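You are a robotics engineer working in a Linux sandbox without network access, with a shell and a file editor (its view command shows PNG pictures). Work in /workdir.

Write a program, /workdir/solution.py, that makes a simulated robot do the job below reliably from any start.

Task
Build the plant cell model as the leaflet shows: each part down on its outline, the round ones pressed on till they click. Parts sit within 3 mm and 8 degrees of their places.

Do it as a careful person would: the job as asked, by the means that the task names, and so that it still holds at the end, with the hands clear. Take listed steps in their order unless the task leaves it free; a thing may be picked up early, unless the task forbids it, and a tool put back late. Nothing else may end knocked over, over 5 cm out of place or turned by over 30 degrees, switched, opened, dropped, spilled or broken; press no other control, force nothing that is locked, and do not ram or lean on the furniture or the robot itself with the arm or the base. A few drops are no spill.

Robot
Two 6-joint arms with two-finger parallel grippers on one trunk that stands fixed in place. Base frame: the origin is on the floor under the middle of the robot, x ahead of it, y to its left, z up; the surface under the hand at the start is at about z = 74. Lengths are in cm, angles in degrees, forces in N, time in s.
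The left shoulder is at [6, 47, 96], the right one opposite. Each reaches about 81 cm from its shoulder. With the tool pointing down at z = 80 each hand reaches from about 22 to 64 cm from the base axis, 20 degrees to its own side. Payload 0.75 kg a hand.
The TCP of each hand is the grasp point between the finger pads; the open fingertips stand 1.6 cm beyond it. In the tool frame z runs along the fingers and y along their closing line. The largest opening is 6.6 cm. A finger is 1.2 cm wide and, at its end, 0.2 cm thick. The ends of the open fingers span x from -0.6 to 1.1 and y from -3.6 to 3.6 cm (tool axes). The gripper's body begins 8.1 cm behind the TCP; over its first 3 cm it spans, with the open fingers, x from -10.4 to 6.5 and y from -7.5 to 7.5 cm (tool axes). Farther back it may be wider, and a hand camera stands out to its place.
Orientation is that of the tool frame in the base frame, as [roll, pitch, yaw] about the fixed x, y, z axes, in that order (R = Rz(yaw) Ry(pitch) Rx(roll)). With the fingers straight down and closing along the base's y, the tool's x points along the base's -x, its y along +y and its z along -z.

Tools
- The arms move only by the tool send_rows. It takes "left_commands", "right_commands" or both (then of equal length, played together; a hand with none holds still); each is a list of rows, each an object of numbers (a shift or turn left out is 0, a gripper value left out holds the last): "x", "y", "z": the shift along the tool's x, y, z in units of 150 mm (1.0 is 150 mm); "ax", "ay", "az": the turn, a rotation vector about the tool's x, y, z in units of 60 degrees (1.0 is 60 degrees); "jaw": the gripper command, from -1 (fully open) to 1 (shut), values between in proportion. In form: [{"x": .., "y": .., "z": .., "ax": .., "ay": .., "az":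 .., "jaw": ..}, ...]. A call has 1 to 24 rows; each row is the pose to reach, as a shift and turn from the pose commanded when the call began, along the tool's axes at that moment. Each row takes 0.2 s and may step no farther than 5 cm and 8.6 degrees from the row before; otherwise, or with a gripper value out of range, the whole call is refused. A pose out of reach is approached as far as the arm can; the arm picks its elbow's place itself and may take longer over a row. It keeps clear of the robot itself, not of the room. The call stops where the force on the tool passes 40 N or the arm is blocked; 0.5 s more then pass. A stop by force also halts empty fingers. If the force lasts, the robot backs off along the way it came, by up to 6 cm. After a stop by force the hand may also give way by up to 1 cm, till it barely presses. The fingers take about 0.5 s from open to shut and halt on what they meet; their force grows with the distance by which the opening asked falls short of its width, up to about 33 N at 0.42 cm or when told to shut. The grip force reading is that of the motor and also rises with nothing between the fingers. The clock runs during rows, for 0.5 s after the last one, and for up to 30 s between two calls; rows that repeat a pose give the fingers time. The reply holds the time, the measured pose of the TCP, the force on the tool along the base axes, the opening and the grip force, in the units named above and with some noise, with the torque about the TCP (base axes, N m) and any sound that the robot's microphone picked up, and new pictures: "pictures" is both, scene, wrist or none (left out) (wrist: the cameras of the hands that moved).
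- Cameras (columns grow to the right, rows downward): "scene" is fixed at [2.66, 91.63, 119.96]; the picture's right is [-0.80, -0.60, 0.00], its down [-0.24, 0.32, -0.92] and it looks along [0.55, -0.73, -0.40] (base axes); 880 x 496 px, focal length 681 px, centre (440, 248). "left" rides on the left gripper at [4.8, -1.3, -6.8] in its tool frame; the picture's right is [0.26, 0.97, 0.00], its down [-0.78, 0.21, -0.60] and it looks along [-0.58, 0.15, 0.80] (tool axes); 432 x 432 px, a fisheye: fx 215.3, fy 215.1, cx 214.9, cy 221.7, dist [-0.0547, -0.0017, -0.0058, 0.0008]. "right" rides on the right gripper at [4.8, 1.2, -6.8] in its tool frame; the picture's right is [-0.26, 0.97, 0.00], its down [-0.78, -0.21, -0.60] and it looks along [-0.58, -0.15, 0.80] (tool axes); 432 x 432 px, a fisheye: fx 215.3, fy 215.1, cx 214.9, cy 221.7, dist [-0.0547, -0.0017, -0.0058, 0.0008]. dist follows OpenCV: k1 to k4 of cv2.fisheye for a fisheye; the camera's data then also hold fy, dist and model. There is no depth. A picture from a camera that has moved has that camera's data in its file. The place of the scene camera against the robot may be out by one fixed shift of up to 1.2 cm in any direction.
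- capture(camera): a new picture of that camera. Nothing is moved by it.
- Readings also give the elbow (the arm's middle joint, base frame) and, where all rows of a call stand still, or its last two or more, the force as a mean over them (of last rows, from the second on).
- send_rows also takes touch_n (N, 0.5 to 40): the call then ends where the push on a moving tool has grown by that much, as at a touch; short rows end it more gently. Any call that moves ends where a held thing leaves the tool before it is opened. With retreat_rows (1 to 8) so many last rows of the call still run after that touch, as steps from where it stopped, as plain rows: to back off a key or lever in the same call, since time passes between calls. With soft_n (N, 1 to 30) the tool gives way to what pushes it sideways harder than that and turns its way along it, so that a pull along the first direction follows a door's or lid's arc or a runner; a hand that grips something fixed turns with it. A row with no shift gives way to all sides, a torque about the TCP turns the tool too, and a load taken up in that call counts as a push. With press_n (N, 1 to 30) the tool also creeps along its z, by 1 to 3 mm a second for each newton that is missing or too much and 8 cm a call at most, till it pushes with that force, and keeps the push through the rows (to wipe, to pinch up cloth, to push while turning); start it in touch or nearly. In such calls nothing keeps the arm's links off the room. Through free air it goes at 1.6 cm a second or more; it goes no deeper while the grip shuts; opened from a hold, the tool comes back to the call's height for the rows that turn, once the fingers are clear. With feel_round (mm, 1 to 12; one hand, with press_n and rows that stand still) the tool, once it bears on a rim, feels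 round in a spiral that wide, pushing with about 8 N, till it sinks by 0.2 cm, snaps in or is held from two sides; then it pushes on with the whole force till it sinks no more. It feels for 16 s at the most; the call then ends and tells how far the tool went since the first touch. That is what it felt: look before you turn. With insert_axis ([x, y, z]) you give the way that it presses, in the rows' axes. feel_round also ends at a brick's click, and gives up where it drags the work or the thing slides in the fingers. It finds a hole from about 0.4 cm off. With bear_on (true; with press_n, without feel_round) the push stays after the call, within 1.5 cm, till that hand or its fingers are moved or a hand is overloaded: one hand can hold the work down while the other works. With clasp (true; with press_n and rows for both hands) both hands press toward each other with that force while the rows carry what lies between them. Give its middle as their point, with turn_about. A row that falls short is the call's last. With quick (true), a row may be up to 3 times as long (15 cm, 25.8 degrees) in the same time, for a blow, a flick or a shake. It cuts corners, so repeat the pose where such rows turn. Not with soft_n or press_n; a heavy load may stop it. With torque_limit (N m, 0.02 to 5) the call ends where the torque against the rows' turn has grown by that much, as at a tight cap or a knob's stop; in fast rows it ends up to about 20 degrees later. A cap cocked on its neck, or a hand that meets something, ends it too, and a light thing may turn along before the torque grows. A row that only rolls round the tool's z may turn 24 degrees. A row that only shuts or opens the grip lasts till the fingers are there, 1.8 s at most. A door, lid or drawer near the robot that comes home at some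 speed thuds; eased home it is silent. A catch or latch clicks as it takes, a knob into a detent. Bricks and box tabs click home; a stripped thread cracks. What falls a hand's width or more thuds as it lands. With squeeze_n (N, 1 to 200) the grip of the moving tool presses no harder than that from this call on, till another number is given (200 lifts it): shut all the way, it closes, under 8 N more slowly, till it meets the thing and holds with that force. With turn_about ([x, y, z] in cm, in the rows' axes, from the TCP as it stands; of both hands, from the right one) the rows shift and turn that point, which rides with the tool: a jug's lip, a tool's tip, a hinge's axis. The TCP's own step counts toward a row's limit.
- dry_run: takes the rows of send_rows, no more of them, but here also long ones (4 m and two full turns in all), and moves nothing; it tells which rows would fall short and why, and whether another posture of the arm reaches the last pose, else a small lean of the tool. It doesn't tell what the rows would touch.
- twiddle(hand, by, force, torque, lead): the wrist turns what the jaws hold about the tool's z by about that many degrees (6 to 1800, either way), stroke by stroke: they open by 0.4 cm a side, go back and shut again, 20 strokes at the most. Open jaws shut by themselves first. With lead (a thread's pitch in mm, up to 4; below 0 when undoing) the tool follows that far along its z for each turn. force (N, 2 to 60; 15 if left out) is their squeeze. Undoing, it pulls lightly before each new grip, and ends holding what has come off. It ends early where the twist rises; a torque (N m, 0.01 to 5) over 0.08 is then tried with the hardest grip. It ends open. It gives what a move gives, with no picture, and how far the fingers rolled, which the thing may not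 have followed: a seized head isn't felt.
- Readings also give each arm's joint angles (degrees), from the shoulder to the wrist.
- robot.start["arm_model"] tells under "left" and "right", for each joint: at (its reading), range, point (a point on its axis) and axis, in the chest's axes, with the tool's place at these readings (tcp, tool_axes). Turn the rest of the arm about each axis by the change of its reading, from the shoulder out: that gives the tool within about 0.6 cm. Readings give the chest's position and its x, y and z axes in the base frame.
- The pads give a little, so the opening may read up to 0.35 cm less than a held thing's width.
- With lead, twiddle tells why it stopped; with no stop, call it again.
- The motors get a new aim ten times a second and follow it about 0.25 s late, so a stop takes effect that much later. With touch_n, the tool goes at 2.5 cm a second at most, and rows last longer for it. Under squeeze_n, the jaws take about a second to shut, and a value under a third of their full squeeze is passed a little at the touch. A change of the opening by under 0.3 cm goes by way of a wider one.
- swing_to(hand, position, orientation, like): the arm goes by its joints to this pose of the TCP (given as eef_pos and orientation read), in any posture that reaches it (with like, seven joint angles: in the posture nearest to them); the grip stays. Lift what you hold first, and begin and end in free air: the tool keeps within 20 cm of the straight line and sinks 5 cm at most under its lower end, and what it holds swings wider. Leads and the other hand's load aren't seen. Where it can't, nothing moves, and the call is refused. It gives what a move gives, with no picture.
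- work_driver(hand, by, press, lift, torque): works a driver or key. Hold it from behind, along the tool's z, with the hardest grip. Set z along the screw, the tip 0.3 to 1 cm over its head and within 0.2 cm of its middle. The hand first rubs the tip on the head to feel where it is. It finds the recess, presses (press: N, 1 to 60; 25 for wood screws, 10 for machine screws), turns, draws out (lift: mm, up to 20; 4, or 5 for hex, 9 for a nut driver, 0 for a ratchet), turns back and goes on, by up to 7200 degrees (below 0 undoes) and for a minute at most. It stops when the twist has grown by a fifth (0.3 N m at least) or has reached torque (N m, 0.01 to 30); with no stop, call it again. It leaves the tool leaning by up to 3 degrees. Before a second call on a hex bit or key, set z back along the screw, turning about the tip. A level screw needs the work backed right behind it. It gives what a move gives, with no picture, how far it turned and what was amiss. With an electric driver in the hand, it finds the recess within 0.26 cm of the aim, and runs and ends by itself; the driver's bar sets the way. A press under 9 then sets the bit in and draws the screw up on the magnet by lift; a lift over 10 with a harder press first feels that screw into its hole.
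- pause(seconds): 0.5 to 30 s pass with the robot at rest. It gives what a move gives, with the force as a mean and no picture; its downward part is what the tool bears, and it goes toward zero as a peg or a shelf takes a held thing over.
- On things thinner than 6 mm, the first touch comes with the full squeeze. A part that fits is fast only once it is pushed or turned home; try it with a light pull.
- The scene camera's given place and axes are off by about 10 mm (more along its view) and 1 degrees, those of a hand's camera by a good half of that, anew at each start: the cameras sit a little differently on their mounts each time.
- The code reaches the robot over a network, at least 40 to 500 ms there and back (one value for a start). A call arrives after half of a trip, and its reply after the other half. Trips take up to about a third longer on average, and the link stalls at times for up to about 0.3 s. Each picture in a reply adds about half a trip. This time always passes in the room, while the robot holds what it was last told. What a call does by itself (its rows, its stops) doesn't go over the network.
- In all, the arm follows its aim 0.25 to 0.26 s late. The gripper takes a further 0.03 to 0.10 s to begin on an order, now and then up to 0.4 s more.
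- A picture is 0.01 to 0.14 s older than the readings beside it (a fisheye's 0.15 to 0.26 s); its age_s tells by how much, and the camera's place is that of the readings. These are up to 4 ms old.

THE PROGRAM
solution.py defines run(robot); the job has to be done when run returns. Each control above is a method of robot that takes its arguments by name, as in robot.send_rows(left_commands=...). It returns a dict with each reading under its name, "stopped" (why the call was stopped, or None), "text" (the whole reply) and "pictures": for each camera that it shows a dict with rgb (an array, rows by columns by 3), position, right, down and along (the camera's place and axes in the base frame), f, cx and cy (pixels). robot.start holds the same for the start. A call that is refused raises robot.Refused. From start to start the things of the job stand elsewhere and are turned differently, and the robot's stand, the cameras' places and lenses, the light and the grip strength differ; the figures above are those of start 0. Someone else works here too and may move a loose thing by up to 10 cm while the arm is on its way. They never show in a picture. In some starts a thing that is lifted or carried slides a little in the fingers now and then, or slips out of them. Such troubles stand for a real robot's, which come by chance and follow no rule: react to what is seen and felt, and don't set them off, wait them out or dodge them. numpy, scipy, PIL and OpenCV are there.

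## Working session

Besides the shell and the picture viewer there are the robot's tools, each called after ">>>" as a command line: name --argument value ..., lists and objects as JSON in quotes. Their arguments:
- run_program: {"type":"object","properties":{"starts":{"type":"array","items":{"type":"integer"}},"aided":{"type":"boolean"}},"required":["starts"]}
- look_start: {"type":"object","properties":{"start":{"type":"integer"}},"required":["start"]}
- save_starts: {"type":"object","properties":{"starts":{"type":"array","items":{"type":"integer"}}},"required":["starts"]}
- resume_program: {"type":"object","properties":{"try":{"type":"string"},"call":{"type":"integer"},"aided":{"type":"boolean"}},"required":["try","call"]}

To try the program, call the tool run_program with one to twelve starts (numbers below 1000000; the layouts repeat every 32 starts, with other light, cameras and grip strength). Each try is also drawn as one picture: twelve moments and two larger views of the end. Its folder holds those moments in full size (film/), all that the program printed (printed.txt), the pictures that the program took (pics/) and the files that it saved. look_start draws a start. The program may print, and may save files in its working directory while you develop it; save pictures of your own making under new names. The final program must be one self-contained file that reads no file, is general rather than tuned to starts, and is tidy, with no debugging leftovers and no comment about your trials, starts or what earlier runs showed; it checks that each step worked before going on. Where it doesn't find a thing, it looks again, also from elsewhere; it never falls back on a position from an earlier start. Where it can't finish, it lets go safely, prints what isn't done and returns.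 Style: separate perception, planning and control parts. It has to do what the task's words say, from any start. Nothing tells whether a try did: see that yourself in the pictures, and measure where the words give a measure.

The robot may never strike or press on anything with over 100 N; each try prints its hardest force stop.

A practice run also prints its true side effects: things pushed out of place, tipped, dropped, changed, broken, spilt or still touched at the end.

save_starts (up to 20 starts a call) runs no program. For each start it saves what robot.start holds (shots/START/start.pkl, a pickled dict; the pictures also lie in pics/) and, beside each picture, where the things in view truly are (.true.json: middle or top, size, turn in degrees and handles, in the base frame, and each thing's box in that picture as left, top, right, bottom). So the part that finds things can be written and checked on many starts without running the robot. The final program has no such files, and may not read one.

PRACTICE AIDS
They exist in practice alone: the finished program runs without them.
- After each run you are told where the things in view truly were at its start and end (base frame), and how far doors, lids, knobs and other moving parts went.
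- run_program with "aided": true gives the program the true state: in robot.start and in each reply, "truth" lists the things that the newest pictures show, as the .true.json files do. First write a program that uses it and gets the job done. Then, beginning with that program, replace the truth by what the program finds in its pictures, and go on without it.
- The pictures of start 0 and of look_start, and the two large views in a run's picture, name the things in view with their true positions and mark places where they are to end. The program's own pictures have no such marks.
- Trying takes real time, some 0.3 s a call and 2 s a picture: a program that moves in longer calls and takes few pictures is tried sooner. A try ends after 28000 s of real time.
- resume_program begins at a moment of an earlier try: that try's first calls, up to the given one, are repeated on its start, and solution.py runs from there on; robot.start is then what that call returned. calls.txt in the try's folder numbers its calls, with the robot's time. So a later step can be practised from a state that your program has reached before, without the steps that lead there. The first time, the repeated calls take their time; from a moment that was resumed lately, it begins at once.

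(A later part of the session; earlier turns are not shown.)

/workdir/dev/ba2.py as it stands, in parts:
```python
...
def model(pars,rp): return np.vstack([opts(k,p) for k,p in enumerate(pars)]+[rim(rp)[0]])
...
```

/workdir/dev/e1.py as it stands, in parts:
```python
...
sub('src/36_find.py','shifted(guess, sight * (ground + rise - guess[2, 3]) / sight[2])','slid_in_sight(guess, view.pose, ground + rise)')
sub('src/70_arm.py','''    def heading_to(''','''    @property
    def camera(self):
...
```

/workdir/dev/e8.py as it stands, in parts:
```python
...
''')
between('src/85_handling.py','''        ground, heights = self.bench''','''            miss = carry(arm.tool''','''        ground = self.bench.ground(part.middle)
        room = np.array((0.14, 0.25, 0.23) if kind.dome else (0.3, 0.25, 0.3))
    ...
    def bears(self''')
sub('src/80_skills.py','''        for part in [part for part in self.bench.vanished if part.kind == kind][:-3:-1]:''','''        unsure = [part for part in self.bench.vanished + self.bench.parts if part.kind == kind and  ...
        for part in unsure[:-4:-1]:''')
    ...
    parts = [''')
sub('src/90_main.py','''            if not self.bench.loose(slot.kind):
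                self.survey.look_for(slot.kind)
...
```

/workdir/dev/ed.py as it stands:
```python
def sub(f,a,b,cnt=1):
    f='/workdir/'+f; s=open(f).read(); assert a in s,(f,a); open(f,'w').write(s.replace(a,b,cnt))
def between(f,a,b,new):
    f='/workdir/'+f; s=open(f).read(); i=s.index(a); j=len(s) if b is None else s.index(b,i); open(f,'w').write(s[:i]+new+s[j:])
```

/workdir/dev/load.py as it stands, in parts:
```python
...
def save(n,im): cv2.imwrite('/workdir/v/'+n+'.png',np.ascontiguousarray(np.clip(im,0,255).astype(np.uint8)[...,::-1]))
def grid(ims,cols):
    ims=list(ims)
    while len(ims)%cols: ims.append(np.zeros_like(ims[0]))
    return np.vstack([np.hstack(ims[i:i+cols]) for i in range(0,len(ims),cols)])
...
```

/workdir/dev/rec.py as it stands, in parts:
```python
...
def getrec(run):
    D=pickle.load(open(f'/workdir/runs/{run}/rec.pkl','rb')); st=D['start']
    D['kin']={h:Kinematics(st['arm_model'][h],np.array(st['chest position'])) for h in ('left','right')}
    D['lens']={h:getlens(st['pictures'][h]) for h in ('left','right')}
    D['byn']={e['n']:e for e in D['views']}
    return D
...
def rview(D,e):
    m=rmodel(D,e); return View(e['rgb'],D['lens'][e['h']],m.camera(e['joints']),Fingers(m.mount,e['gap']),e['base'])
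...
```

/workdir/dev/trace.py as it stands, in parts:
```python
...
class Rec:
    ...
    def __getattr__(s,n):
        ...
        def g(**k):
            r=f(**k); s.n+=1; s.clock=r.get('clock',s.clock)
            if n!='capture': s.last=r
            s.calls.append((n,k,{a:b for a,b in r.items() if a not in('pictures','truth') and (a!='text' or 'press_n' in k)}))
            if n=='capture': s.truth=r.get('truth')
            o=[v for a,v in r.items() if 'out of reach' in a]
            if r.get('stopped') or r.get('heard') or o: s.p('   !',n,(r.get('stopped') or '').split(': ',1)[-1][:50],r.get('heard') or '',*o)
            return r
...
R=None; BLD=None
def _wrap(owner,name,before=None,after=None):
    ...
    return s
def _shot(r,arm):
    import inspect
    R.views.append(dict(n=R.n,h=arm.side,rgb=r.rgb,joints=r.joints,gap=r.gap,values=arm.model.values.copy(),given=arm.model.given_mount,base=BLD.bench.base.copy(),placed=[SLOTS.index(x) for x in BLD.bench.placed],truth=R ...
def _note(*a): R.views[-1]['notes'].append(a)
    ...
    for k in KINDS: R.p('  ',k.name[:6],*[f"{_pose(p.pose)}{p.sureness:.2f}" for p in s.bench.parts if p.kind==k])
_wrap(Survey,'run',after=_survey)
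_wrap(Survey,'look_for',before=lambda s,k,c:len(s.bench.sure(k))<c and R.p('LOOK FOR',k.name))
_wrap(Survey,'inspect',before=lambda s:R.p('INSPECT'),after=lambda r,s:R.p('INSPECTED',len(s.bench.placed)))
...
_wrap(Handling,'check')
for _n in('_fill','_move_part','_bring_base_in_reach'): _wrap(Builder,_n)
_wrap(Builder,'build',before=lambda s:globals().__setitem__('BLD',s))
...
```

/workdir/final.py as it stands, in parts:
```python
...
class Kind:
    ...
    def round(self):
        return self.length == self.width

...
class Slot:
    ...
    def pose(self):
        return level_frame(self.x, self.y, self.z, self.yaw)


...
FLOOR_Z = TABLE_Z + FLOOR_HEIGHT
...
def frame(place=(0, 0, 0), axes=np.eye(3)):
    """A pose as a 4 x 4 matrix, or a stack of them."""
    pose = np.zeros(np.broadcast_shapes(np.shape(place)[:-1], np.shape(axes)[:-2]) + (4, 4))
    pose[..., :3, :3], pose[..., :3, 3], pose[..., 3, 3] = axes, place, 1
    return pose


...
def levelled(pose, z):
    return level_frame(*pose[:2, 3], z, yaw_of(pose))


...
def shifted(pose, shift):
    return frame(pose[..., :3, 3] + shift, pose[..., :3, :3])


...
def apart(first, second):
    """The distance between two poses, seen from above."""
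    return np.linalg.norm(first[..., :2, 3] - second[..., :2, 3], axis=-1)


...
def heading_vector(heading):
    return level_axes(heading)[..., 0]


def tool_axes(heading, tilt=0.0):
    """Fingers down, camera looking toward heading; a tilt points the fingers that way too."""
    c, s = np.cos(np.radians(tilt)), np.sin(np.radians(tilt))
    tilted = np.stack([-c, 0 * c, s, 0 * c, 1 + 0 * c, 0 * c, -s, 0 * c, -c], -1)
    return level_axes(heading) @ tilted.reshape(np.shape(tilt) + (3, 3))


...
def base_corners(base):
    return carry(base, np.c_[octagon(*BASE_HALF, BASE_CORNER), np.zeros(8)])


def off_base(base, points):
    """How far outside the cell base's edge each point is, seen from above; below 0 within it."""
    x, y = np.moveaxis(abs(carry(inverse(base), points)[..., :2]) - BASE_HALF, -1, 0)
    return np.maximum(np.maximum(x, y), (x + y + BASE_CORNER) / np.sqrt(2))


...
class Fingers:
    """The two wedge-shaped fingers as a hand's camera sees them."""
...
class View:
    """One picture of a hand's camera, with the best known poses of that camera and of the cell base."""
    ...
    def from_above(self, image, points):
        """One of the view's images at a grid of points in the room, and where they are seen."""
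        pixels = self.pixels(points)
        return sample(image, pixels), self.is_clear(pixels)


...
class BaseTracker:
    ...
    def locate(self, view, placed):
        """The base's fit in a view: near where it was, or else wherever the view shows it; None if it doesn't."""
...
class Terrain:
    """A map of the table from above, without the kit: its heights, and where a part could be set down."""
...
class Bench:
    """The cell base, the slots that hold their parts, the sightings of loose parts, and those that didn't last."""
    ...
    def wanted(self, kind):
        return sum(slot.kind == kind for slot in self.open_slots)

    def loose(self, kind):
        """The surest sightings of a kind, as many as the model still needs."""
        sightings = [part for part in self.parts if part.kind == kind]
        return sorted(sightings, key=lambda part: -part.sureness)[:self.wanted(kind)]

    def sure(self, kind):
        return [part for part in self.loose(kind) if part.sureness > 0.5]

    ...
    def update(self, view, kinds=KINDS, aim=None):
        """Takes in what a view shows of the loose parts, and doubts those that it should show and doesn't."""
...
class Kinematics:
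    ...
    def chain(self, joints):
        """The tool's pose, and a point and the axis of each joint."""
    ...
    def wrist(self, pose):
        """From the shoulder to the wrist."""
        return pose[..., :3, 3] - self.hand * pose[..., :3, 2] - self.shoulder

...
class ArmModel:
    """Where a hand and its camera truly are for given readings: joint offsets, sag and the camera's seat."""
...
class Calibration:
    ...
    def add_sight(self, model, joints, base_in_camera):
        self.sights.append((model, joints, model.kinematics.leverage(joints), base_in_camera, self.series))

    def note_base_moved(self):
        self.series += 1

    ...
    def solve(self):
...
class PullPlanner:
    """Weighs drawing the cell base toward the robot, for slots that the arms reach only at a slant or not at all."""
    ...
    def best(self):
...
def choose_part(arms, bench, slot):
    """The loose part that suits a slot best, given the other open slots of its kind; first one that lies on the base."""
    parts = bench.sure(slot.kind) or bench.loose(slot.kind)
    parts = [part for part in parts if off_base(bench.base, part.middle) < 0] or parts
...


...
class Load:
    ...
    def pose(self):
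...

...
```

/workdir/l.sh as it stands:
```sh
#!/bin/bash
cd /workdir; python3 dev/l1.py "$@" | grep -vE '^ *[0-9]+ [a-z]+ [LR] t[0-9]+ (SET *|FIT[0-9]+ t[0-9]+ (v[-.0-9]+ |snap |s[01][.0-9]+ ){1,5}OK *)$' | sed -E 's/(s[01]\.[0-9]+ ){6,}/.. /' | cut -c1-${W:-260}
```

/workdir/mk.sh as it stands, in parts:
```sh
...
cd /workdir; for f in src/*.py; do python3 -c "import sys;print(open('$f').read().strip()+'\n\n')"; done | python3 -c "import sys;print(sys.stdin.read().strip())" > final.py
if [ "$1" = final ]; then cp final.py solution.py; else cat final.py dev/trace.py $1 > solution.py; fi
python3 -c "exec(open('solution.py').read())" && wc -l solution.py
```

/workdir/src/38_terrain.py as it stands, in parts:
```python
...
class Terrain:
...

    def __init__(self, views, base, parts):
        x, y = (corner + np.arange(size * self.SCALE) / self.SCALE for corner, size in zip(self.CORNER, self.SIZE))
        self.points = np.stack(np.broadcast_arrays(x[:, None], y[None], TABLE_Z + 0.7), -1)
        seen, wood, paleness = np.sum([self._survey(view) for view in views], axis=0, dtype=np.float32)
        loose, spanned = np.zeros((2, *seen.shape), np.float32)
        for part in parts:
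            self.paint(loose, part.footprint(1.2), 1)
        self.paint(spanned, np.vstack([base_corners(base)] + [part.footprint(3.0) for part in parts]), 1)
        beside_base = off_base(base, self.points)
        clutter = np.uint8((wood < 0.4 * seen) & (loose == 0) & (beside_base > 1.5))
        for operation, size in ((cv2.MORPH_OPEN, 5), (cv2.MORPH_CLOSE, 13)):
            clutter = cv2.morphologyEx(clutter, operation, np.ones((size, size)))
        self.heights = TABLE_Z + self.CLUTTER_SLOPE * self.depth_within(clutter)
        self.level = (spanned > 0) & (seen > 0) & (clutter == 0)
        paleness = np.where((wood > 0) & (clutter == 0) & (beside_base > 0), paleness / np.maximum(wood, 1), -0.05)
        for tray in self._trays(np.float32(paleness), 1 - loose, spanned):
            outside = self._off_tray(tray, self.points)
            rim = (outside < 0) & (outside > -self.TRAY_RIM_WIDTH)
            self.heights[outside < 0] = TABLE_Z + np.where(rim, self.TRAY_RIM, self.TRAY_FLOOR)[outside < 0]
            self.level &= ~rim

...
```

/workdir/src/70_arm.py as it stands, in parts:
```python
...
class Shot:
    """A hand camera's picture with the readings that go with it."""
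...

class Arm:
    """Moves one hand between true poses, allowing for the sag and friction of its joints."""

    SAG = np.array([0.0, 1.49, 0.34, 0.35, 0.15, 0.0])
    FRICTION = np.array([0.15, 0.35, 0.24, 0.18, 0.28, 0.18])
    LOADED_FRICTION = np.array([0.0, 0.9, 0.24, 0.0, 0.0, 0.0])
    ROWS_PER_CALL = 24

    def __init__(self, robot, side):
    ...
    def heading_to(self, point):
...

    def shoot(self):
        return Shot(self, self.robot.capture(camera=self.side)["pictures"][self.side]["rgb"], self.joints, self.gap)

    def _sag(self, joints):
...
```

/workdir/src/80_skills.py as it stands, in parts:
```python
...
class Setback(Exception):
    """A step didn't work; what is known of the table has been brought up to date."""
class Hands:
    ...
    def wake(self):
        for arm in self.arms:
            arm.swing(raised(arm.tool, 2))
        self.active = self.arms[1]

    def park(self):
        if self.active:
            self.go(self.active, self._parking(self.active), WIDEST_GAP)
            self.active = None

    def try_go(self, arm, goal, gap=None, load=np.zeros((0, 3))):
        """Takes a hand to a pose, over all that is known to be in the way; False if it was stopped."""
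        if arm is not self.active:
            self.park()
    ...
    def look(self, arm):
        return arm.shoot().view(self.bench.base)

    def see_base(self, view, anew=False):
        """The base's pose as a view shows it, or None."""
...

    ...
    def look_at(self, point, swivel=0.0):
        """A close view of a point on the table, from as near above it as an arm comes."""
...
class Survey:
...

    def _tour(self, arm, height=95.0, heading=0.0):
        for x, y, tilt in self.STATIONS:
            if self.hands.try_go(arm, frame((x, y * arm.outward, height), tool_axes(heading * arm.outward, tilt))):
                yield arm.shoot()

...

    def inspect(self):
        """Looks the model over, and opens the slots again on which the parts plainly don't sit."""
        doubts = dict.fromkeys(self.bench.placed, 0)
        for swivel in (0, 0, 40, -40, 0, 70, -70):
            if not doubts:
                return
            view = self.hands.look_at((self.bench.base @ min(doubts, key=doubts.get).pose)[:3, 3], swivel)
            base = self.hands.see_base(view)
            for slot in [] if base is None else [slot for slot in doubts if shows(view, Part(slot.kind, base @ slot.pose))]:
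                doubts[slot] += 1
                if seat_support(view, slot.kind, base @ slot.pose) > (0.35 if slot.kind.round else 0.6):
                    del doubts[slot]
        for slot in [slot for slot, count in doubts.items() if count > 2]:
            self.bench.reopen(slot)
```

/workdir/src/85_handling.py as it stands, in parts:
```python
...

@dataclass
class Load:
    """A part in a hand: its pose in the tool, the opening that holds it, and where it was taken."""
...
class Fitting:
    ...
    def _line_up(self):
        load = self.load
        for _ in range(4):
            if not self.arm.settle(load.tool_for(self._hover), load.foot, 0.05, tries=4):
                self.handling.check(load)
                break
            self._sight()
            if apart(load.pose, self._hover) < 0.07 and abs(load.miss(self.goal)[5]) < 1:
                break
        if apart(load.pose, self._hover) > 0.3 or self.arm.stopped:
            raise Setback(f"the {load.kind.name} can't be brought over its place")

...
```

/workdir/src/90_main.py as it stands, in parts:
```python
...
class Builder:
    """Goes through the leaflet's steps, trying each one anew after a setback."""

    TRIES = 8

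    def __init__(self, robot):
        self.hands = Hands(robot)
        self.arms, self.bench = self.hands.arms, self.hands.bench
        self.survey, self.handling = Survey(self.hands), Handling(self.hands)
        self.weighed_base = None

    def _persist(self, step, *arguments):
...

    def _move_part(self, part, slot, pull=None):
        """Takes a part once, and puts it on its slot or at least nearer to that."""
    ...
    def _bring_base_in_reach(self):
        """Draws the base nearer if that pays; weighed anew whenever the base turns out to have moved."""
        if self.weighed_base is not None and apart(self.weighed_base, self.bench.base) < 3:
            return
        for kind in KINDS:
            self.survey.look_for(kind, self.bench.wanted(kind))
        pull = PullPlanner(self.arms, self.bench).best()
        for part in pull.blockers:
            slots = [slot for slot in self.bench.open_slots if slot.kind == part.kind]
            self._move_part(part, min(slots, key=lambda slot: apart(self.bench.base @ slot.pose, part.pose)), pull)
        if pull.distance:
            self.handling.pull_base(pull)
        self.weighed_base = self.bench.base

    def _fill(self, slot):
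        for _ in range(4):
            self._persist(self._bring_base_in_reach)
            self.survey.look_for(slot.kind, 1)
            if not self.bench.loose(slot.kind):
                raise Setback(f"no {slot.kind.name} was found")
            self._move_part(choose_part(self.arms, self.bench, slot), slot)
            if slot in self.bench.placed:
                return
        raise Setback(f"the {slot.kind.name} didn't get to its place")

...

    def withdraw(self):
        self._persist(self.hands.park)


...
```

```bash
cd /workdir && W=330 ./l.sh 017_start45 | head -70
```

```text
== 017_start45 pull 0.0 None 
  58 starch L t25 FIT0 t25 v.31 snap v-.07 pop NOTOK 
  84 starch L t25 FIT0 t25 v.57 v.54 v.67 v.19 snap v-.09 OK 
 129 vesicl L t15 FIT1 t15 v.59 v.62 v.46 v.22 snap v.00 OK 
 383 mitoch L t50 SB(391):the grip on the mitochondrion didn't hold 
 391 mitoch L t50 FIT7 t50 v.55 v.56 v.67 v.53 v.53 v.53 v.50 F s0.8 OK 
 456 mitoch R t15 FIT8 t15 v.51 v.44 v.53 v.54 v.68 v.61 F s0.94 OK 
 536 chloro L t50 FIT9 t50 v.63 v.54 v.53 v.52 v.61 v.64 F NOBASE NOBASE SB(621):the cell base wasn't in sight FIT9 t50 [inhand 623 .04,.42,.06,-1.94,2.25,-2.60] SB(623):the cell base or the held part has moved SET 
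 628 chloro L t50 SB(630):the chloroplast has moved 
 630 chloro L t50 FIT9 t50 v.59 v.59 v.49 v.48 v.65 F [inhand 683 .00,-.06,.05,-4.91,.33,-1.22] SB(683):the cell base or the held part has moved SET 
 688 chloro L t50 SB(690):the chloroplast has moved 
 690 chloro L t50 FIT9 t50 v.59 v.59 v.71 v.55 v.58 F v.56 F v.06 v-.07 s0.16 NOTOK 
 786 chloro L t50 SB(788):the chloroplast wasn't seen where it was 
 815 chloro L t50 FIT9 t50 SB(846):the chloroplast can't be brought over its place FIT9 t50 SB(868):the chloroplast can't be brought over its place FIT9 t50 v2.35 v2.36 v2.24 SB(959):the chloroplast can't be brought over its place SET 
 964 chloro L t50 FIT9 t50 v1.66 v1.64 v1.68 v1.63 F NOBASE NOBASE SB(1061):the cell base wasn't in sight SET SB(1066):the chloroplast didn't get to its place 
1066 chloro L t50 FIT9 t50 v1.63 v1.63 v1.64 v1.64 F [inhand 1167 .01,-.19,-.21,-9.24,-.38,-.63] SB(1167):the cell base or the held part has moved SET 
1172 chloro L t50 FIT9 t50 v1.40 v.98 v.73 v.70 !1246 row 1 (row 1: joint 2 at F NOBASE NOBASE SB(1253):the cell base wasn't in sight FIT9 t50 [inhand 1260 .03,-1.25,-.14,-.83,-.07,.28] v1.26 v1.29 v1.24 v.61 F v.69 F NOBASE SB(1321):the cell base wasn't in sight FIT9 t50 v.60 v.61 v.71 v.60 !1371 row 1 (row 1: joint 2 at F v.45
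1435 chloro L t45 SET SB(1446):the chloroplast didn't get to its place 
1479 chloro L t45 SET SB(1490):the chloroplast didn't get to its place 
1523 chloro L t45 FIT9 t45 [inhand 1543 .00,.54,-.16,-1.32,-.33,-.17] v.48 v.58 v.47 v.70 v.45 v.46 v.45 v.50 F v.48 v.48 F v.47 v.45 F SB(1640):the chloroplast wouldn't go down SET SB(1645):the chloroplast didn't get to its place 
1645 chloro L t45 FIT9 t45 [inhand 1660 -.00,1.06,-.30,-.55,-.46,-.00] v.45 v.39 v-.26 s0.18 NOTOK 
1672 chloro L t45 SB(1681):the grip on the chloroplast didn't hold 
1682 3825 END placed 9 real 6634 cpu 399 pics 435
```

```bash
cd /workdir && head -14 runs/017_start45/log.txt | cut -c1-200; grep -n "pull\|TAKE" runs/017_start45/log.txt | head -14 | cut -c1-160; ./l.sh 014_start13 | head -5
```

```text
  43  119 base (55.0,3.6,76.00 y-90 l0) sights 10 worst [0.48 0.67 0.77]
  43  119    starch (49.2,-22.4,74.19 y0 l0)1.00 (86.0,34.3,74.29 y0 l0)0.37
  43  119    vesicl (54.0,-31.6,74.26 y1 l0)1.00 (66.1,33.3,74.13 y0 l0)1.00
  43  119    yellow (43.0,44.7,74.26 y158 l0)1.00
  43  119    teal r (58.3,27.0,74.54 y87 l0)1.00
  43  119    golgi  (58.7,-33.5,74.32 y73 l0)1.00
  43  119    mitoch (58.5,34.6,74.35 y117 l0)1.00 (27.6,30.4,74.17 y140 l0)1.00 (38.2,-41.6,74.33 y129 l0)0.99 (80.3,29.1,74.54 y173 l0)0.34
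  43  119    chloro (48.7,-45.1,74.03 y164 l0)1.00 (28.9,-31.3,73.91 y112 l0)1.00 (37.6,44.5,74.15 y62 l0)1.00
  43  119    nucleu (52.2,32.4,74.64 y-3 l0)1.00
  43  119    nucleo (29.2,11.1,74.03 y-12 l0)1.00
  43  119    vacuol (59.5,-21.8,74.28 y76 l0)1.00
  43  119 pull 0.0 None []
  43  119 TAKE starch grain right (49.2,-22.4,74.19 y0 l0) h0 t0 skew 0 gap 4.2/0.58 cost 6.5
  47  159     stand _surround [-0.11  0.03  0.25  0.53] 0.83 (49.1,-22.5,74.76 y1 l0) TRUE [49.9, -22.1] z74.6 y-113 l0
12:  43  119 pull 0.0 None []
13:  43  119 TAKE starch grain right (49.2,-22.4,74.19 y0 l0) h0 t0 skew 0 gap 4.2/0.58 cost 6.5
20:  58  188 TAKE starch grain left (34.0,-9.9,74.00 y105 l0) h-60 t25 skew 0 gap 4.2/0.38 cost 2.1
39:  84  247 TAKE starch grain left (58.7,7.2,76.00 y-90 l0) h-45 t25 skew 0 gap 4.2/0.38 cost 2.5
76: 129  333 TAKE vesicle left (66.1,33.3,74.13 y0 l0) h-15 t15 skew -0 gap 3.6/0.38 cost 0.6
111: 171  415 TAKE vesicle right (54.0,-31.6,74.26 y1 l0) h16 t10 skew 0 gap 3.6/0.58 cost 1.5
144: 214  500 TAKE yellow reticulum left (43.0,44.7,74.26 y158 l0) h-22 t10 skew 0 gap 3.0/0.62 cost 2.2
164: 241  555 TAKE teal reticulum left (58.3,27.0,74.54 y87 l0) h87 t10 skew 0 gap 4.2/0.62 cost 0.3
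195: 275  620 TAKE golgi body right (58.7,-33.5,74.32 y73 l0) h73 t0 skew 0 gap 4.7/0.62 cost 3.9
200: 287  654 TAKE golgi body left (34.1,-8.1,74.00 y120 l0) h-60 t20 skew 0 gap 4.7/0.62 cost 0.9
222: 315  715 TAKE mitochondrion left (27.6,30.4,74.17 y140 l0) h-40 t20 skew 0 gap 3.7/0.62 cost 2.8
263: 370  824 TAKE mitochondrion left (58.5,34.6,74.35 y117 l0) h-78 t50 skew -15 gap 4.0/0.62 cost 30.3
268: 383  866 TAKE mitochondrion left (58.1,36.1,74.60 y-105 l0) h75 t50 skew 0 gap 3.7/0.62 cost 28.6
272: 391  882 TAKE mitochondrion left (58.4,36.9,74.44 y-114 l0) h81 t50 skew 15 gap 4.0/0.62 cost 32.2

== 014_start13 pull 12.8 left 
  43 nucleo L t0 SET pulled 
 401  776 END placed 15 real 1111 cpu 113 pics 130
```

View /workdir/runs/017_start45/film.png

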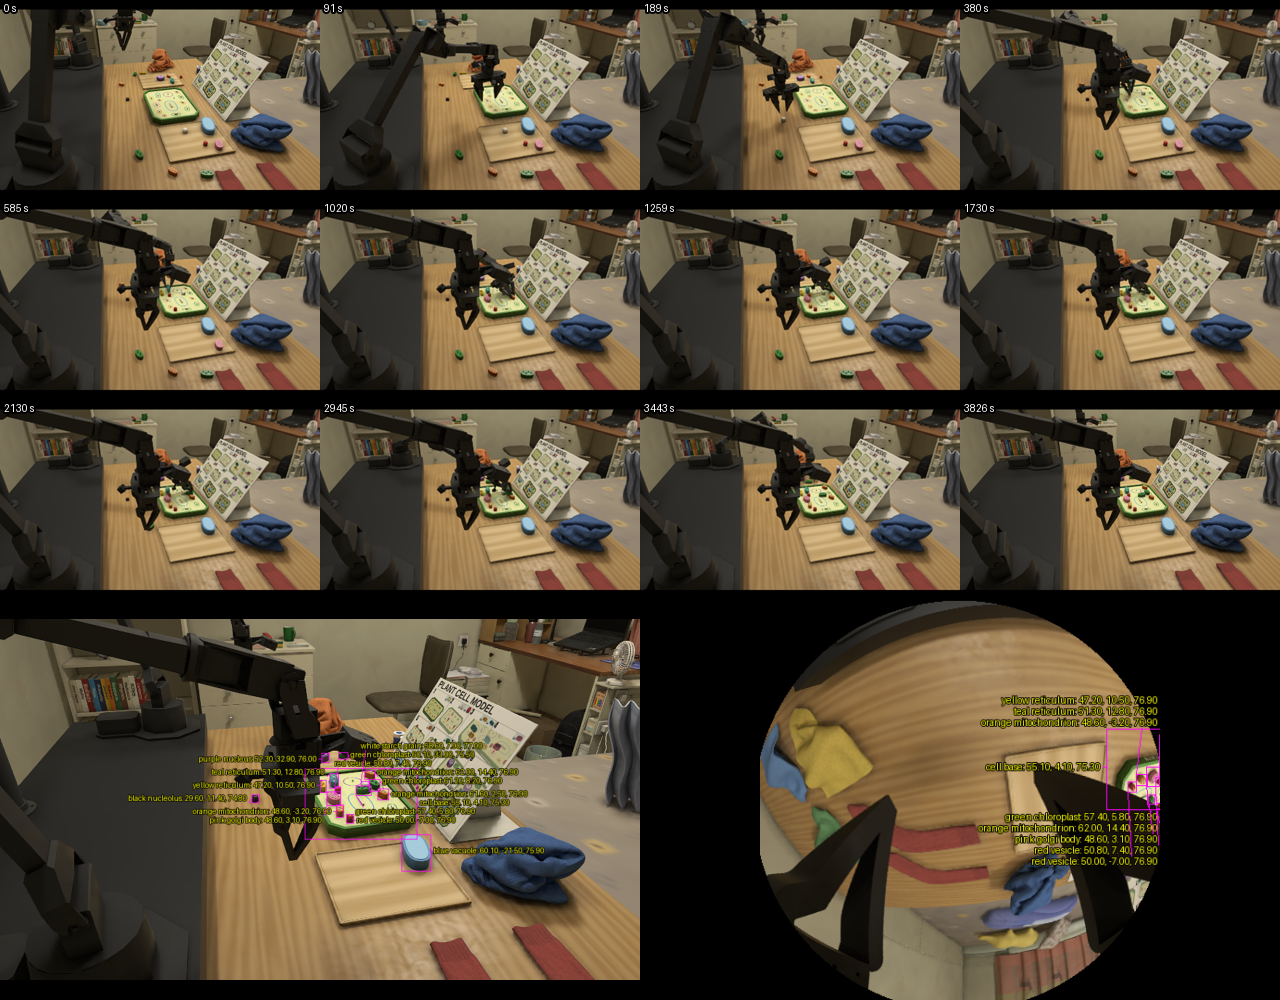

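```bash
cd /workdir/dev && cat rec.py | head -60; cat load.py; cat t8.py | head -40
```

```text
from show import *
def getrec(run):
    D=pickle.load(open(f'/workdir/runs/{run}/rec.pkl','rb')); st=D['start']
    D['kin']={h:Kinematics(st['arm_model'][h],np.array(st['chest position'])) for h in ('left','right')}
    D['lens']={h:getlens(st['pictures'][h]) for h in ('left','right')}
    D['byn']={e['n']:e for e in D['views']}
    return D
def rmodel(D,e):
    m=ArmModel(D['kin'][e['h']],e['given']); m.values=e['values']; return m
def rview(D,e):
    m=rmodel(D,e); return View(e['rgb'],D['lens'][e['h']],m.camera(e['joints']),Fingers(m.mount,e['gap']),e['base'])
def rpic(D,e,s=2,box=(60,60,372,372),g=.8,notes=True):
    v=rview(D,e); o=np.array(box[:2])
    im=big((e['rgb'][box[1]:box[3],box[0]:box[2]]/255.)**g*255,s)
    for n in e['notes'] if notes else ():
        if n[0] in('standing','held'):
            k=K[n[1]]; pose=inverse(v.pose)@n[3] if n[0]=='standing' else inverse(v.fingers.mount)@n[3]
            dots(im,v.lens.pixels(carry(pose,SHAPES[k].edges(pose)[0]))-o,s,(0,255,255),.7)
        if n[0]=='base':
            dots(im,v.lens.pixels(carry(n[1],TR.outline[::2]))-o,s,(255,0,255),.5)
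    cv2.putText(im,f"{e['n']} {e['by'][0]}",(2,12),0,.45,(0,0,255),1); return im
TR=BaseTracker()
if __name__=='__main__':
    D=getrec(sys.argv[1]); ns=[int(a) for a in sys.argv[4:]]; cols=int(sys.argv[2]); s=float(sys.argv[3])
    box=tuple(map(int,os.environ.get('BOX','60,60,372,372').split(',')))
    es=[min(D['views'],key=lambda e:abs(e['n']-n)) for n in ns]
    save('r',grid([rpic(D,e,s,box,notes=not os.environ.get('RAW')) for e in es],cols))
import glob,pickle,time,json,os,sys
for _f in sorted(glob.glob('/workdir/src/*.py')): exec(compile(open(_f).read(),_f,'exec'))
np.set_printoptions(precision=2,suppress=True,linewidth=200)
def cam_pose(p):
    u,_,vt=np.linalg.svd(np.array([p['right'],p['down'],p['along']],float).T); return frame(p['position'],u@vt)
_L={}
def getlens(p):
    k=(p['f'],p['cx'],p['cy'])
    if k not in _L: _L[k]=Lens(p)
    return _L[k]
def save(n,im): cv2.imwrite('/workdir/v/'+n+'.png',np.ascontiguousarray(np.clip(im,0,255).astype(np.uint8)[...,::-1]))
def grid(ims,cols):
    ims=list(ims)
    while len(ims)%cols: ims.append(np.zeros_like(ims[0]))
    return np.vstack([np.hstack(ims[i:i+cols]) for i in range(0,len(ims),cols)])
def big(rgb,s=2): return cv2.resize(np.clip(rgb,0,255).astype(np.uint8),None,fx=s,fy=s,interpolation=cv2.INTER_CUBIC)
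def dots(im,uv,s=2,col=(0,0,255),r=1):
    for u in np.reshape(uv,(-1,2)):
        if np.isfinite(u).all() and abs(u).max()<2000: cv2.circle(im,tuple(np.int32(((u+.5)*s-.5)*16)),int(r*16),col,-1,cv2.LINE_AA,4)
from rec import *
D=getrec('014_start12'); st=D['start']
class FA:
    def __init__(s,h,vals): s.side=h; s.kinematics=D['kin'][h]; s.tool=np.eye(4); s.model=ArmModel(s.kinematics,np.eye(4)); s.model.values=vals
arms=[FA(h,[e for e in D['views'] if e['h']==h][-1]['values']) for h in('right','left')]
es=D['views'][:8]
for e in es: e['values']=[a for a in arms if a.side==e['h']][0].model.values
base=[e for e in D['views'] if e['by'][0]=='take'][0]['base']
for e in es: e['base']=base
b=Bench(base); vs=[rview(D,e) for e in es]
for v in vs: b.update(v)
b.terrain=Terrain(vs,b.base,b.loose_parts)
for sl in SLOTS[::2]:
    t=time.time(); part=choose_part(arms,b,sl); p=Route(arms,b,sl,part).pick(part); T=part.pose@p.grip
    print(sl.kind.name,part.pose[:3,3],p.arm.side,round(p.cost,1),p.height,p.gap,round(heading_of(T)),round(tilt_of(T)),round(time.time()-t,1))
```

```bash
cd /workdir/dev && cat > t11.py <<'E'
from rec import *
class FA:
    def __init__(s,D,h,vals): s.side=h; s.kinematics=D['kin'][h]; s.tool=np.eye(4); s.model=ArmModel(s.kinematics,np.eye(4)); s.model.values=vals
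def rebuild(run):
    D=getrec(run)
    arms=[FA(D,h,[e for e in D['views'] if e['h']==h][-1]['values']) for h in('right','left')]
    es=D['views'][:8]
    for e in es: e['values']=[a for a in arms if a.side==e['h']][0].model.values
    base=[e for e in D['views'] if e['by'][0] not in('_tour','_calibrate')][0]['base']
    for e in es: e['base']=base
    b=Bench(base); vs=[rview(D,e) for e in es]
    for v in vs: b.update(v)
    b.terrain=Terrain(vs,b.base,b.loose_parts)
    return D,arms,vs,b
def tpic(b):
    t=b.terrain; im=np.dstack([np.clip((t.heights-74)*100,0,255),t.level*90+0.,(off_base(b.base,t.points)<0)*200.])
    return im[::-1,::-1]
if __name__=='__main__':
    D,arms,vs,b=rebuild(sys.argv[1])
    tops=[np.where(m[...,None],i,0)[::-1,::-1] for i,m in (v.from_above(v.rgb,b.terrain.points) for v in vs[::4])]
    save('r',grid([tpic(b)]+tops,2)); print(PullPlanner(arms,b).best().distance)
E
python3 t11.py 017_start45
```

```text
0.0
```

View /workdir/v/r.png

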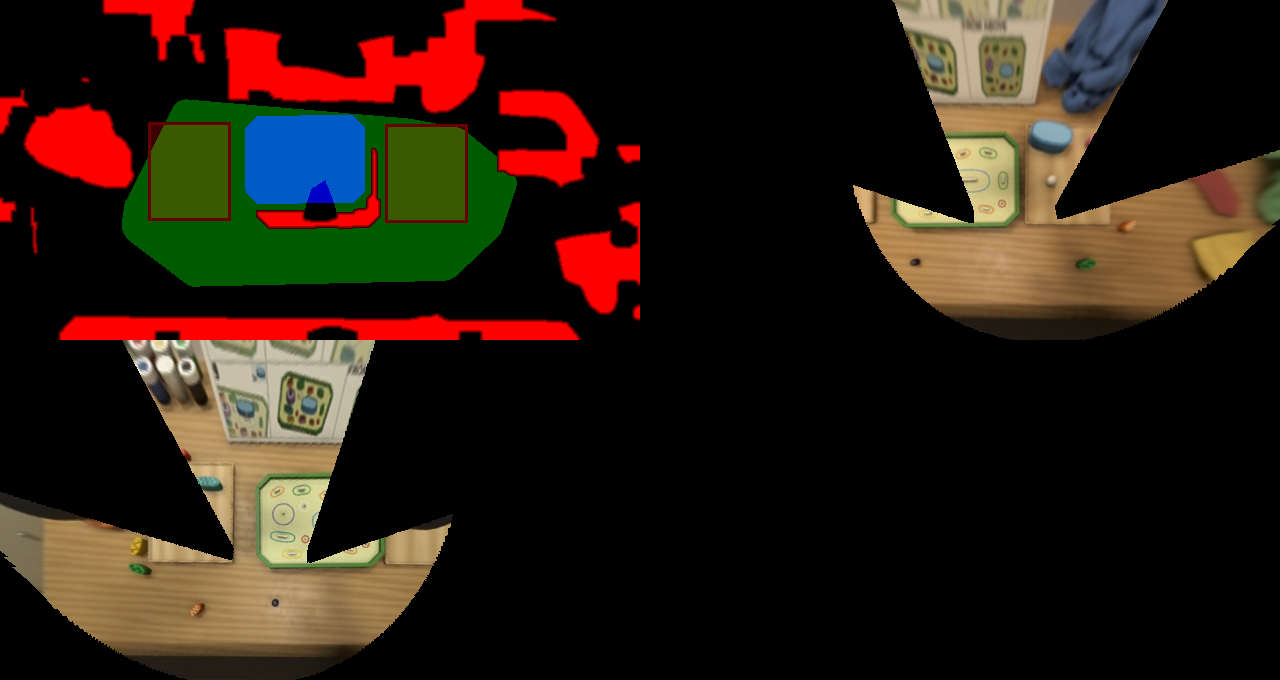

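```bash
cd /workdir/dev && cat ed.py && cat > t12.py <<'E'
from t11 import *
for run in sys.argv[1:]:
    D=getrec(run)
    arms={h:[e for e in D['views'] if e['h']==h][-1]['values'] for h in('right','left')}
    base=[e for e in D['views'] if e['by'][0] not in('_tour','_calibrate')][0]['base']
    out=[]; t=time.time()
    for e in D['views'][:8]:
        e['values']=arms[e['h']]; e['base']=base; v=rview(D,e); f=TR.locate(v,[])
        out.append('   -   ' if f is None else f"{apart(v.pose@f.pose,base):.1f}/{f.hits:3d}")
    print(run,*out,round(time.time()-t,1))
E
python3 t12.py $(ls ../runs | grep -E '^01[57]')
```

```text
def sub(f,a,b,cnt=1):
    f='/workdir/'+f; s=open(f).read(); assert a in s,(f,a); open(f,'w').write(s.replace(a,b,cnt))
def between(f,a,b,new):
    f='/workdir/'+f; s=open(f).read(); i=s.index(a); j=len(s) if b is None else s.index(b,i); open(f,'w').write(s[:i]+new+s[j:])
015_start34 0.0/413 0.2/172    -       -    0.1/534 0.2/289    -       -    1.4
015_start35 0.1/438 0.2/115    -       -    0.3/524 0.1/112    -       -    1.4
015_start38 0.0/403 0.1/727 0.1/107 0.3/ 77    -       -       -       -    1.6
015_start40 0.0/413 0.1/191    -       -    0.2/400 0.2/210    -       -    1.5
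015_start42 0.1/412 0.0/455    -       -    0.1/174 0.1/197    -       -    1.3
015_start43 0.1/659 0.0/ 63    -       -    0.2/546    -       -       -    1.4
015_start44 0.2/187 0.1/137    -       -    0.1/354 0.1/406    -       -    1.3
015_start47 0.0/231 0.1/188    -       -    0.1/367 0.1/434    -       -    1.2
017_start32    -    0.1/108    -       -    0.2/396 0.2/660 0.5/ 84    -    1.3
017_start33 0.1/271 0.1/210    -       -    0.1/395 0.1/367    -       -    1.3
017_start36 0.1/471 0.2/469    -       -    0.2/207 0.3/151    -       -    1.3
017_start37 0.1/318 0.3/ 78    -       -    0.2/654 0.2/366    -       -    1.4
017_start39 0.1/284 0.0/224    -       -    0.1/293 0.1/291    -       -    1.3
017_start41 0.1/301 0.2/ 91    -       -    0.1/609 0.2/372    -       -    1.2
017_start43 0.0/660 0.0/ 65    -       -    0.2/533    -       -       -    1.4
017_start45 6.8/304 6.8/181    -       -    6.9/419 6.9/328    -       -    1.8
017_start46 0.1/138 0.1/148    -       -    0.2/405 0.1/580    -       -    1.3
017_start47 0.0/238 0.1/184    -       -    0.1/366 0.1/432    -       -    1.3
```

```bash
cd /workdir/dev && cp -r ../src ../dev/src_017 && python3 - <<'E'
from ed import *
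between('src/70_arm.py','@dataclass\nclass Shot:','class Arm:','')
sub('src/70_arm.py','''    def shoot(self):
        return Shot(self, self.robot.capture(camera=self.side)["pictures"][self.side]["rgb"], self.joints, self.gap)
''','''    def shoot(self, base):
        rgb = self.robot.capture(camera=self.side)["pictures"][self.side]["rgb"]
        return View(rgb, self.lens, self.camera, Fingers(self.model.mount, self.gap), base)
''')
sub('src/80_skills.py','''        self.active = self.arms[1]

''','''        self.active = self.arms[1]
        self.park()
        self.active = self.arms[0]

    @property
    def in_turn(self):
        """The arm at work, then the other."""
        return sorted(self.arms, key=lambda arm: arm is not self.active)

''')
sub('src/80_skills.py','return arm.shoot().view(self.bench.base)','return arm.shoot(self.bench.base)')
between('src/80_skills.py','    def _tour(self, arm','    def inspect(self):','''    def _tour(self, height=95.0, heading=0.0):
        """Views of the whole table."""
        for arm, (x, y, tilt) in itertools.product(self.hands.in_turn, self.STATIONS):
            if self.hands.try_go(arm, frame((x, y * arm.outward, height), tool_axes(heading * arm.outward, tilt))):
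                yield self.hands.look(arm)

    def _calibrate_arm(self, arm):
        """Sights the base in several postures of the arm."""
        sighted = 0
        for swivel, tilt, height in self.CALIBRATION_VIEWS:
            heading = arm.heading_to(self.bench.base[:3, 3])
            tool = frame((*self.bench.base[:2, 3], height), tool_axes(heading + swivel * arm.outward, tilt))
            tool = shifted(tool, -4 * heading_vector(heading))
            while np.linalg.norm(arm.kinematics.wrist(tool)) > 57:
                tool = shifted(tool, -heading_vector(heading))
            if sighted == 5 or not self.hands.try_go(arm, tool):
                continue
            fit = self.hands.tracker.locate(self.hands.look(arm), [])
            if fit and fit.hits > 220:
                if apart(arm.camera @ fit.pose, self.bench.base) > (6, 3, 1.5, 1.5, 1.5)[sighted]:
                    self.calibration.note_base_moved()
                self.calibration.add_sight(arm.model, arm.joints, fit.pose)
                self.calibration.solve()
                self.bench.base = levelled(arm.camera @ fit.pose, FLOOR_Z)
                sighted += 1
        if sighted < 3:
            raise Setback(f"the {arm.side} hand didn't see enough of the cell base")

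    def calibrate(self):
        views = itertools.chain(self._tour(), self._tour(90, -35), self._tour(90, 35))
        if all(self.hands.see_base(view, anew=True) is None for view in views):
            raise Setback("the cell base wasn't found")
        for arm in self.hands.in_turn:
            self._calibrate_arm(arm)

    def map_table(self):
        views = []
        for view in self._tour():
            self.hands.see_base(view)
            self.bench.update(view)
            views.append(view)
        if len(views) < len(self.STATIONS):
            raise Setback("the table couldn't be looked over")
        self.bench.terrain = Terrain(views, self.bench.loose_parts)

    def _search_views(self, kind):
        """Views of where parts of a kind were last seen, then of the whole table, then of the cell base."""
        unsure = [part for part in self.bench.vanished + self.bench.parts if part.kind == kind and part.sureness <= 0.5]
        for part in unsure[:-4:-1]:
            yield from (self.hands.look_at(part.middle, swivel) for swivel in (0, 50, -50))
        yield from self._tour(92, -25)
        yield from self._tour(88, 25)
        yield from (self.hands.look_at(corner) for corner in base_corners(self.bench.base))

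    def look_for(self, kind):
        """Looks round until all the loose parts of a kind are surely known, or there is nowhere left to look."""
        views = self._search_views(kind)
        while len(self.bench.sure(kind)) < self.bench.wanted(kind) and (view := next(views, None)):
            self.bench.update(view)

''')
sub('src/38_terrain.py','def __init__(self, views, base, parts):','def __init__(self, views, parts):')
sub('src/38_terrain.py','np.vstack([base_corners(base)] + ','np.vstack([base_corners(views[-1].base)] + ')
sub('src/38_terrain.py','beside_base = off_base(base, self.points)','beside_base = np.min([off_base(view.base, self.points) for view in views], axis=0)')
sub('src/85_handling.py','if apart(load.pose, self._hover) > 0.3 or self.arm.stopped:','if apart(load.pose, self._hover) > 0.3 or self._height > self.HOVER + 0.4 or self.arm.stopped:')
sub('src/90_main.py','self.survey.look_for(kind, self.bench.wanted(kind))','self.survey.look_for(kind)')
between('src/90_main.py','    def _fill(self, slot):','    def withdraw','''    def _advance(self, slot):
        """Brings a part to a slot, or one grip nearer to it."""
        self._persist(self._bring_base_in_reach)
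        self.survey.look_for(slot.kind)
        if not self.bench.loose(slot.kind):
            raise Setback(f"no {slot.kind.name} was found")
        self._move_part(choose_part(self.arms, self.bench, slot), slot)

    def _fill(self, slot):
        """If a slot takes many tries, the table is mapped and the base's place weighed anew."""
        failure = Setback(f"the {slot.kind.name} didn't get to its place")
        for attempt in range(3 * self.TRIES):
            if attempt and attempt % self.TRIES == 0:
                self._persist(self.survey.map_table)
                self.weighed_base = None
            try:
                self._advance(slot)
            except Setback as setback:
                failure = setback
            if slot in self.bench.placed:
                return
        raise failure

    def build(self):
        self._persist(self.hands.wake)
        self._persist(self.survey.calibrate)
        self._persist(self.survey.map_table)
        for _ in range(3):
            for slot in self.bench.open_slots:
                self._fill(slot)
            self._persist(self.survey.inspect)
            if not self.bench.open_slots:
                return

''')
sub('src/90_main.py','TRIES = 8','TRIES = 5')
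sub('dev/trace.py','''def _shot(r,arm):
    import inspect
    R.views.append(dict(n=R.n,h=arm.side,rgb=r.rgb,joints=r.joints,gap=r.gap,''','''def _shot(r,arm,base):
    import inspect
    R.views.append(dict(n=R.n,h=arm.side,rgb=r.rgb.astype(np.uint8),joints=arm.joints,gap=arm.gap,''')
sub('dev/trace.py',"_wrap(Survey,'run',after=_survey)","_wrap(Survey,'map_table',after=_survey)")
sub('dev/trace.py',"before=lambda s,k,c:len(s.bench.sure(k))<c and","before=lambda s,k:len(s.bench.sure(k))<s.bench.wanted(k) and")
sub('dev/trace.py',"('_fill','_move_part',","('_fill','_advance','_move_part',")
sub('dev/trace.py',"            r=f(**k); s.n+=1;","            if s.n>950: raise RuntimeError('too long')\n            r=f(**k); s.n+=1;")
E
cd .. && ./mk.sh && cat dev/l1.py; grep -h "sights" runs/01[4-7]*/log.txt | awk '{print $9}' | sort | uniq -c
```

```text
2440 solution.py
import sys,re
for run in sys.argv[1:]:
    L=open(f'/workdir/runs/{run}/log.txt').read().split('\n'); print('\n==',run,end=' ')
    def num(l,k=3): return ','.join(f'{float(x):.2f}'.replace('0.','.') for x in re.search(r'\[(.*?)\]',l).group(1).split()[:k])
    out=[]
    for i,l in enumerate(L):
        w=l[10:].split()
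        if not w: continue
        if w[0]=='TAKE': out.append(f'\n{l[:4]} {w[1][:6]} {[x for x in w if x in("left","right")][0][0].upper()} {w[-7]}'); st=0
        elif w[0]=='FIT': out.append(f'FIT{w[1]} {w[3]}')
        elif w[0]=='SET': out.append('SET')
        elif w[0]=='inhand':
            v=[float(x) for x in re.search(r'\[(.*?)\]',l).group(1).split()]
            if max(map(abs,v[:3]))>.2 or max(map(abs,v[3:]))>3: out.append(f'[inhand {l[:4].strip()} '+num(l,6)+']')
        elif w[0]=='lower': out.append('v'+num(l).split(',')[2])
        elif w[0]=='feel': out.append('F')
        elif w[0]=='seat': out.append('s'+w[1])
        elif w[0]=='OK': out.append('OK')
        elif w[0]=='NOT': out.append('NOTOK')
        elif w[0]=='NO': out.append('NOBASE')
        elif w[0]=='LOOK': out.append(f'\n{l[:4]} LOOK')
        elif w[0] in('pull','pulled'): out.append(' '.join(w[:3]) if w[0]=='pull' else 'pulled')
        elif w[0]=='SETBACK': out.append(f'SB({l[:4].strip()}):'+' '.join(w[2:]))
        elif w[0]=='!': out.append(w[-1] if w[-1] in('snap','pop') else '' if 'sank and' in l else '!'+l[:4].strip()+' '+' '.join(w[2:9]))
        elif w[0]=='END': out.append('\n'+l)
        elif w[0].isupper() and len(w[0])>3 and w[0].isalpha(): out.append(' '.join(w[:8]))
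        elif 'Traceback' in l or not l[:4].strip().isdigit(): out.append('\n'+l)
    print(*[o for o in out if o])
     32 worst
```

```bash
cd /workdir && grep -h "sights" runs/01[2-7]*/log.txt | sed -E 's/.*sights ([0-9]+).*/\1/' | sort | uniq -c; cd dev; python3 - <<'E'
from rec import *
for run in sorted(os.listdir('../runs')):
    if run[:3] in('015','017'):
        D=getrec(run); print(run,[(e['h'][0],[n[2] for n in e['notes'] if n[0]=='base']) for e in D['views'] if e['by'][0]=='_calibrate' and not [n for n in e['notes'] if n[0]=='base' and n[2]>300]])
E
```

```text
     40 10
015_start34 []
015_start35 []
015_start38 [('l', [141]), ('l', [246]), ('l', [76]), ('l', [251])]
015_start40 []
015_start42 [('l', [272])]
015_start43 []
015_start44 [('r', [297])]
015_start47 [('r', [280])]
017_start32 [('r', [170]), ('r', [285]), ('r', [152])]
017_start33 []
017_start36 [('l', [263])]
017_start37 []
017_start39 []
017_start41 []
017_start43 []
017_start45 [('r', [242])]
017_start46 [('r', [237])]
017_start47 [('r', [297])]
```

```bash
cd /workdir && awk '$1>=338 && $1<=362' runs/017_start43/log.txt | cut -c1-170; echo; awk '$1>=537 && $1<=560' runs/017_start46/log.txt | cut -c1-170
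```

```text
 338  623     seat 0.92
 338  623   OK 11 TRUE [39.6, -12.3] z76.0 y179 l0 slot[ 0.  -0.1] -1
 338  623 TAKE nucleus left (61.7,34.6,74.27 y0 l0) h-45 t10 skew -0 gap 6.6/0.8 cost 0.9
 343  634     stand _surround [-0.26  0.3   0.39 -0.12] 0.91 (61.2,34.7,74.85 y0 l0) TRUE [60.7, 34.9] z74.6 y92 l0
 345  638     settle [-0.01 -0.03  0.09]
 346  638     stand _surround [-0.11  0.18  0.13  0.66] 0.87 (61.1,34.8,74.86 y1 l0) TRUE [60.6, 35.0] z74.6 y92 l0
 348  640     stand _close_on [-0.04  0.07  0.07  0.04] 0.84 (61.1,34.9,74.85 y0 l0) TRUE [60.7, 35.1] z74.6 y92 l0
 350  644 SETBACK take the grip on the nucleus didn't hold
 350  644 TAKE nucleus left (61.1,34.9,74.85 y0 l0) h-120 t0 skew 0 gap 6.6/0.8 cost 0.2
 354  650     stand _surround [0.01 0.05 0.05 1.1 ] 0.92 (61.1,34.8,74.85 y1 l0) TRUE [60.7, 35.1] z74.6 y92 l0
 356  653     stand _close_on [ 0.07  0.07  0.13 -0.66] 0.90 (61.2,34.8,74.84 y-0 l0) TRUE [60.8, 35.0] z74.6 y92 l0
 357  655   held [0.39 0.03 2.3 ] gap 4.81
 357  655 FIT 12 h61 t0
 360  664     inhand [-0.01 -0.01 -0.01 -0.1   0.06  0.  ] 0.90
 360  664     sight [ 0.14 -0.06  3.19  0.04  0.02  0.27] 228 0.89
 361  666     settle [-0.03  0.02 -0.07]
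 362  666     inhand [ 0.    0.   -0.01  0.16 -0.03  0.  ] 0.92
 362  666     sight [-0.11  0.15  1.15  0.05 -0.16 -0.06] 234 0.84
 362  666     hover [ 0.01  0.02 -0.  ]

 537 1119   OK 13 TRUE [38.9, 16.0] z79.2 y86 l1 slot[0.13 0.15] -5
 537 1119 TAKE vacuole right (42.8,-18.8,74.50 y89 l0) h89 t15 skew 0 gap 6.6/0.8 cost 0.5
 543 1133     stand _surround [-0.06  0.02  0.05  0.48] 0.53 (42.8,-18.2,74.42 y86 l0) TRUE [43.6, -18.3] z74.6 y90 l0
 544 1136     settle [-0.03 -0.03  0.04]
 545 1136     stand _surround [ 0.   -0.05 -0.01  0.19] 0.56 (42.8,-18.3,74.50 y86 l0) TRUE [43.6, -18.3] z74.6 y90 l0
 547 1139     stand _close_on [ 0.03  0.04 -0.03 -0.06] 0.46 (42.6,-18.2,74.47 y86 l0) TRUE [43.4, -18.3] z74.6 y89 l0
 549 1144 SETBACK take the grip on the vacuole didn't hold
 549 1144 TAKE vacuole right (42.8,-18.3,74.50 y86 l0) h86 t15 skew 0 gap 6.6/1.35 cost 1.8
 554 1151     stand _surround [-0.    0.04  0.   -0.16] 0.90 (42.6,-18.7,74.60 y88 l0) TRUE [43.4, -18.3] z74.6 y89 l0
 556 1155     stand _close_on [ 0.    0.02  0.   -0.05] 0.90 (42.7,-18.7,74.61 y88 l0) TRUE [43.5, -18.3] z74.6 y89 l0
 557 1157   held [0.92 0.02 3.09] gap 5.12
 557 1157 FIT 14 h91 t15
 559 1161     inhand [-0.01  0.   -0.    0.01  0.08 -0.04] 0.85
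 559 1161     sight [-0.06  0.22  3.07  0.04  0.63  0.23] 242 0.84
```

```bash
cd /workdir/dev && python3 - <<'E'
from rec import *
D=getrec('017_start43')
for i in range(345,351): n,k,r=D['calls'][i]; print(i+1,n,r.get('left_finger_gap'),r.get('left_finger_force'))
E
BOX=0,0,432,432 python3 rec.py 017_start46 3 1.0 540 543 554
```

```text
346 capture None None
347 send_rows 4.92 9.1
348 capture None None
349 send_rows 6.6 0.0
350 send_rows 6.6 0.1
351 send_rows 6.6 0.1
```

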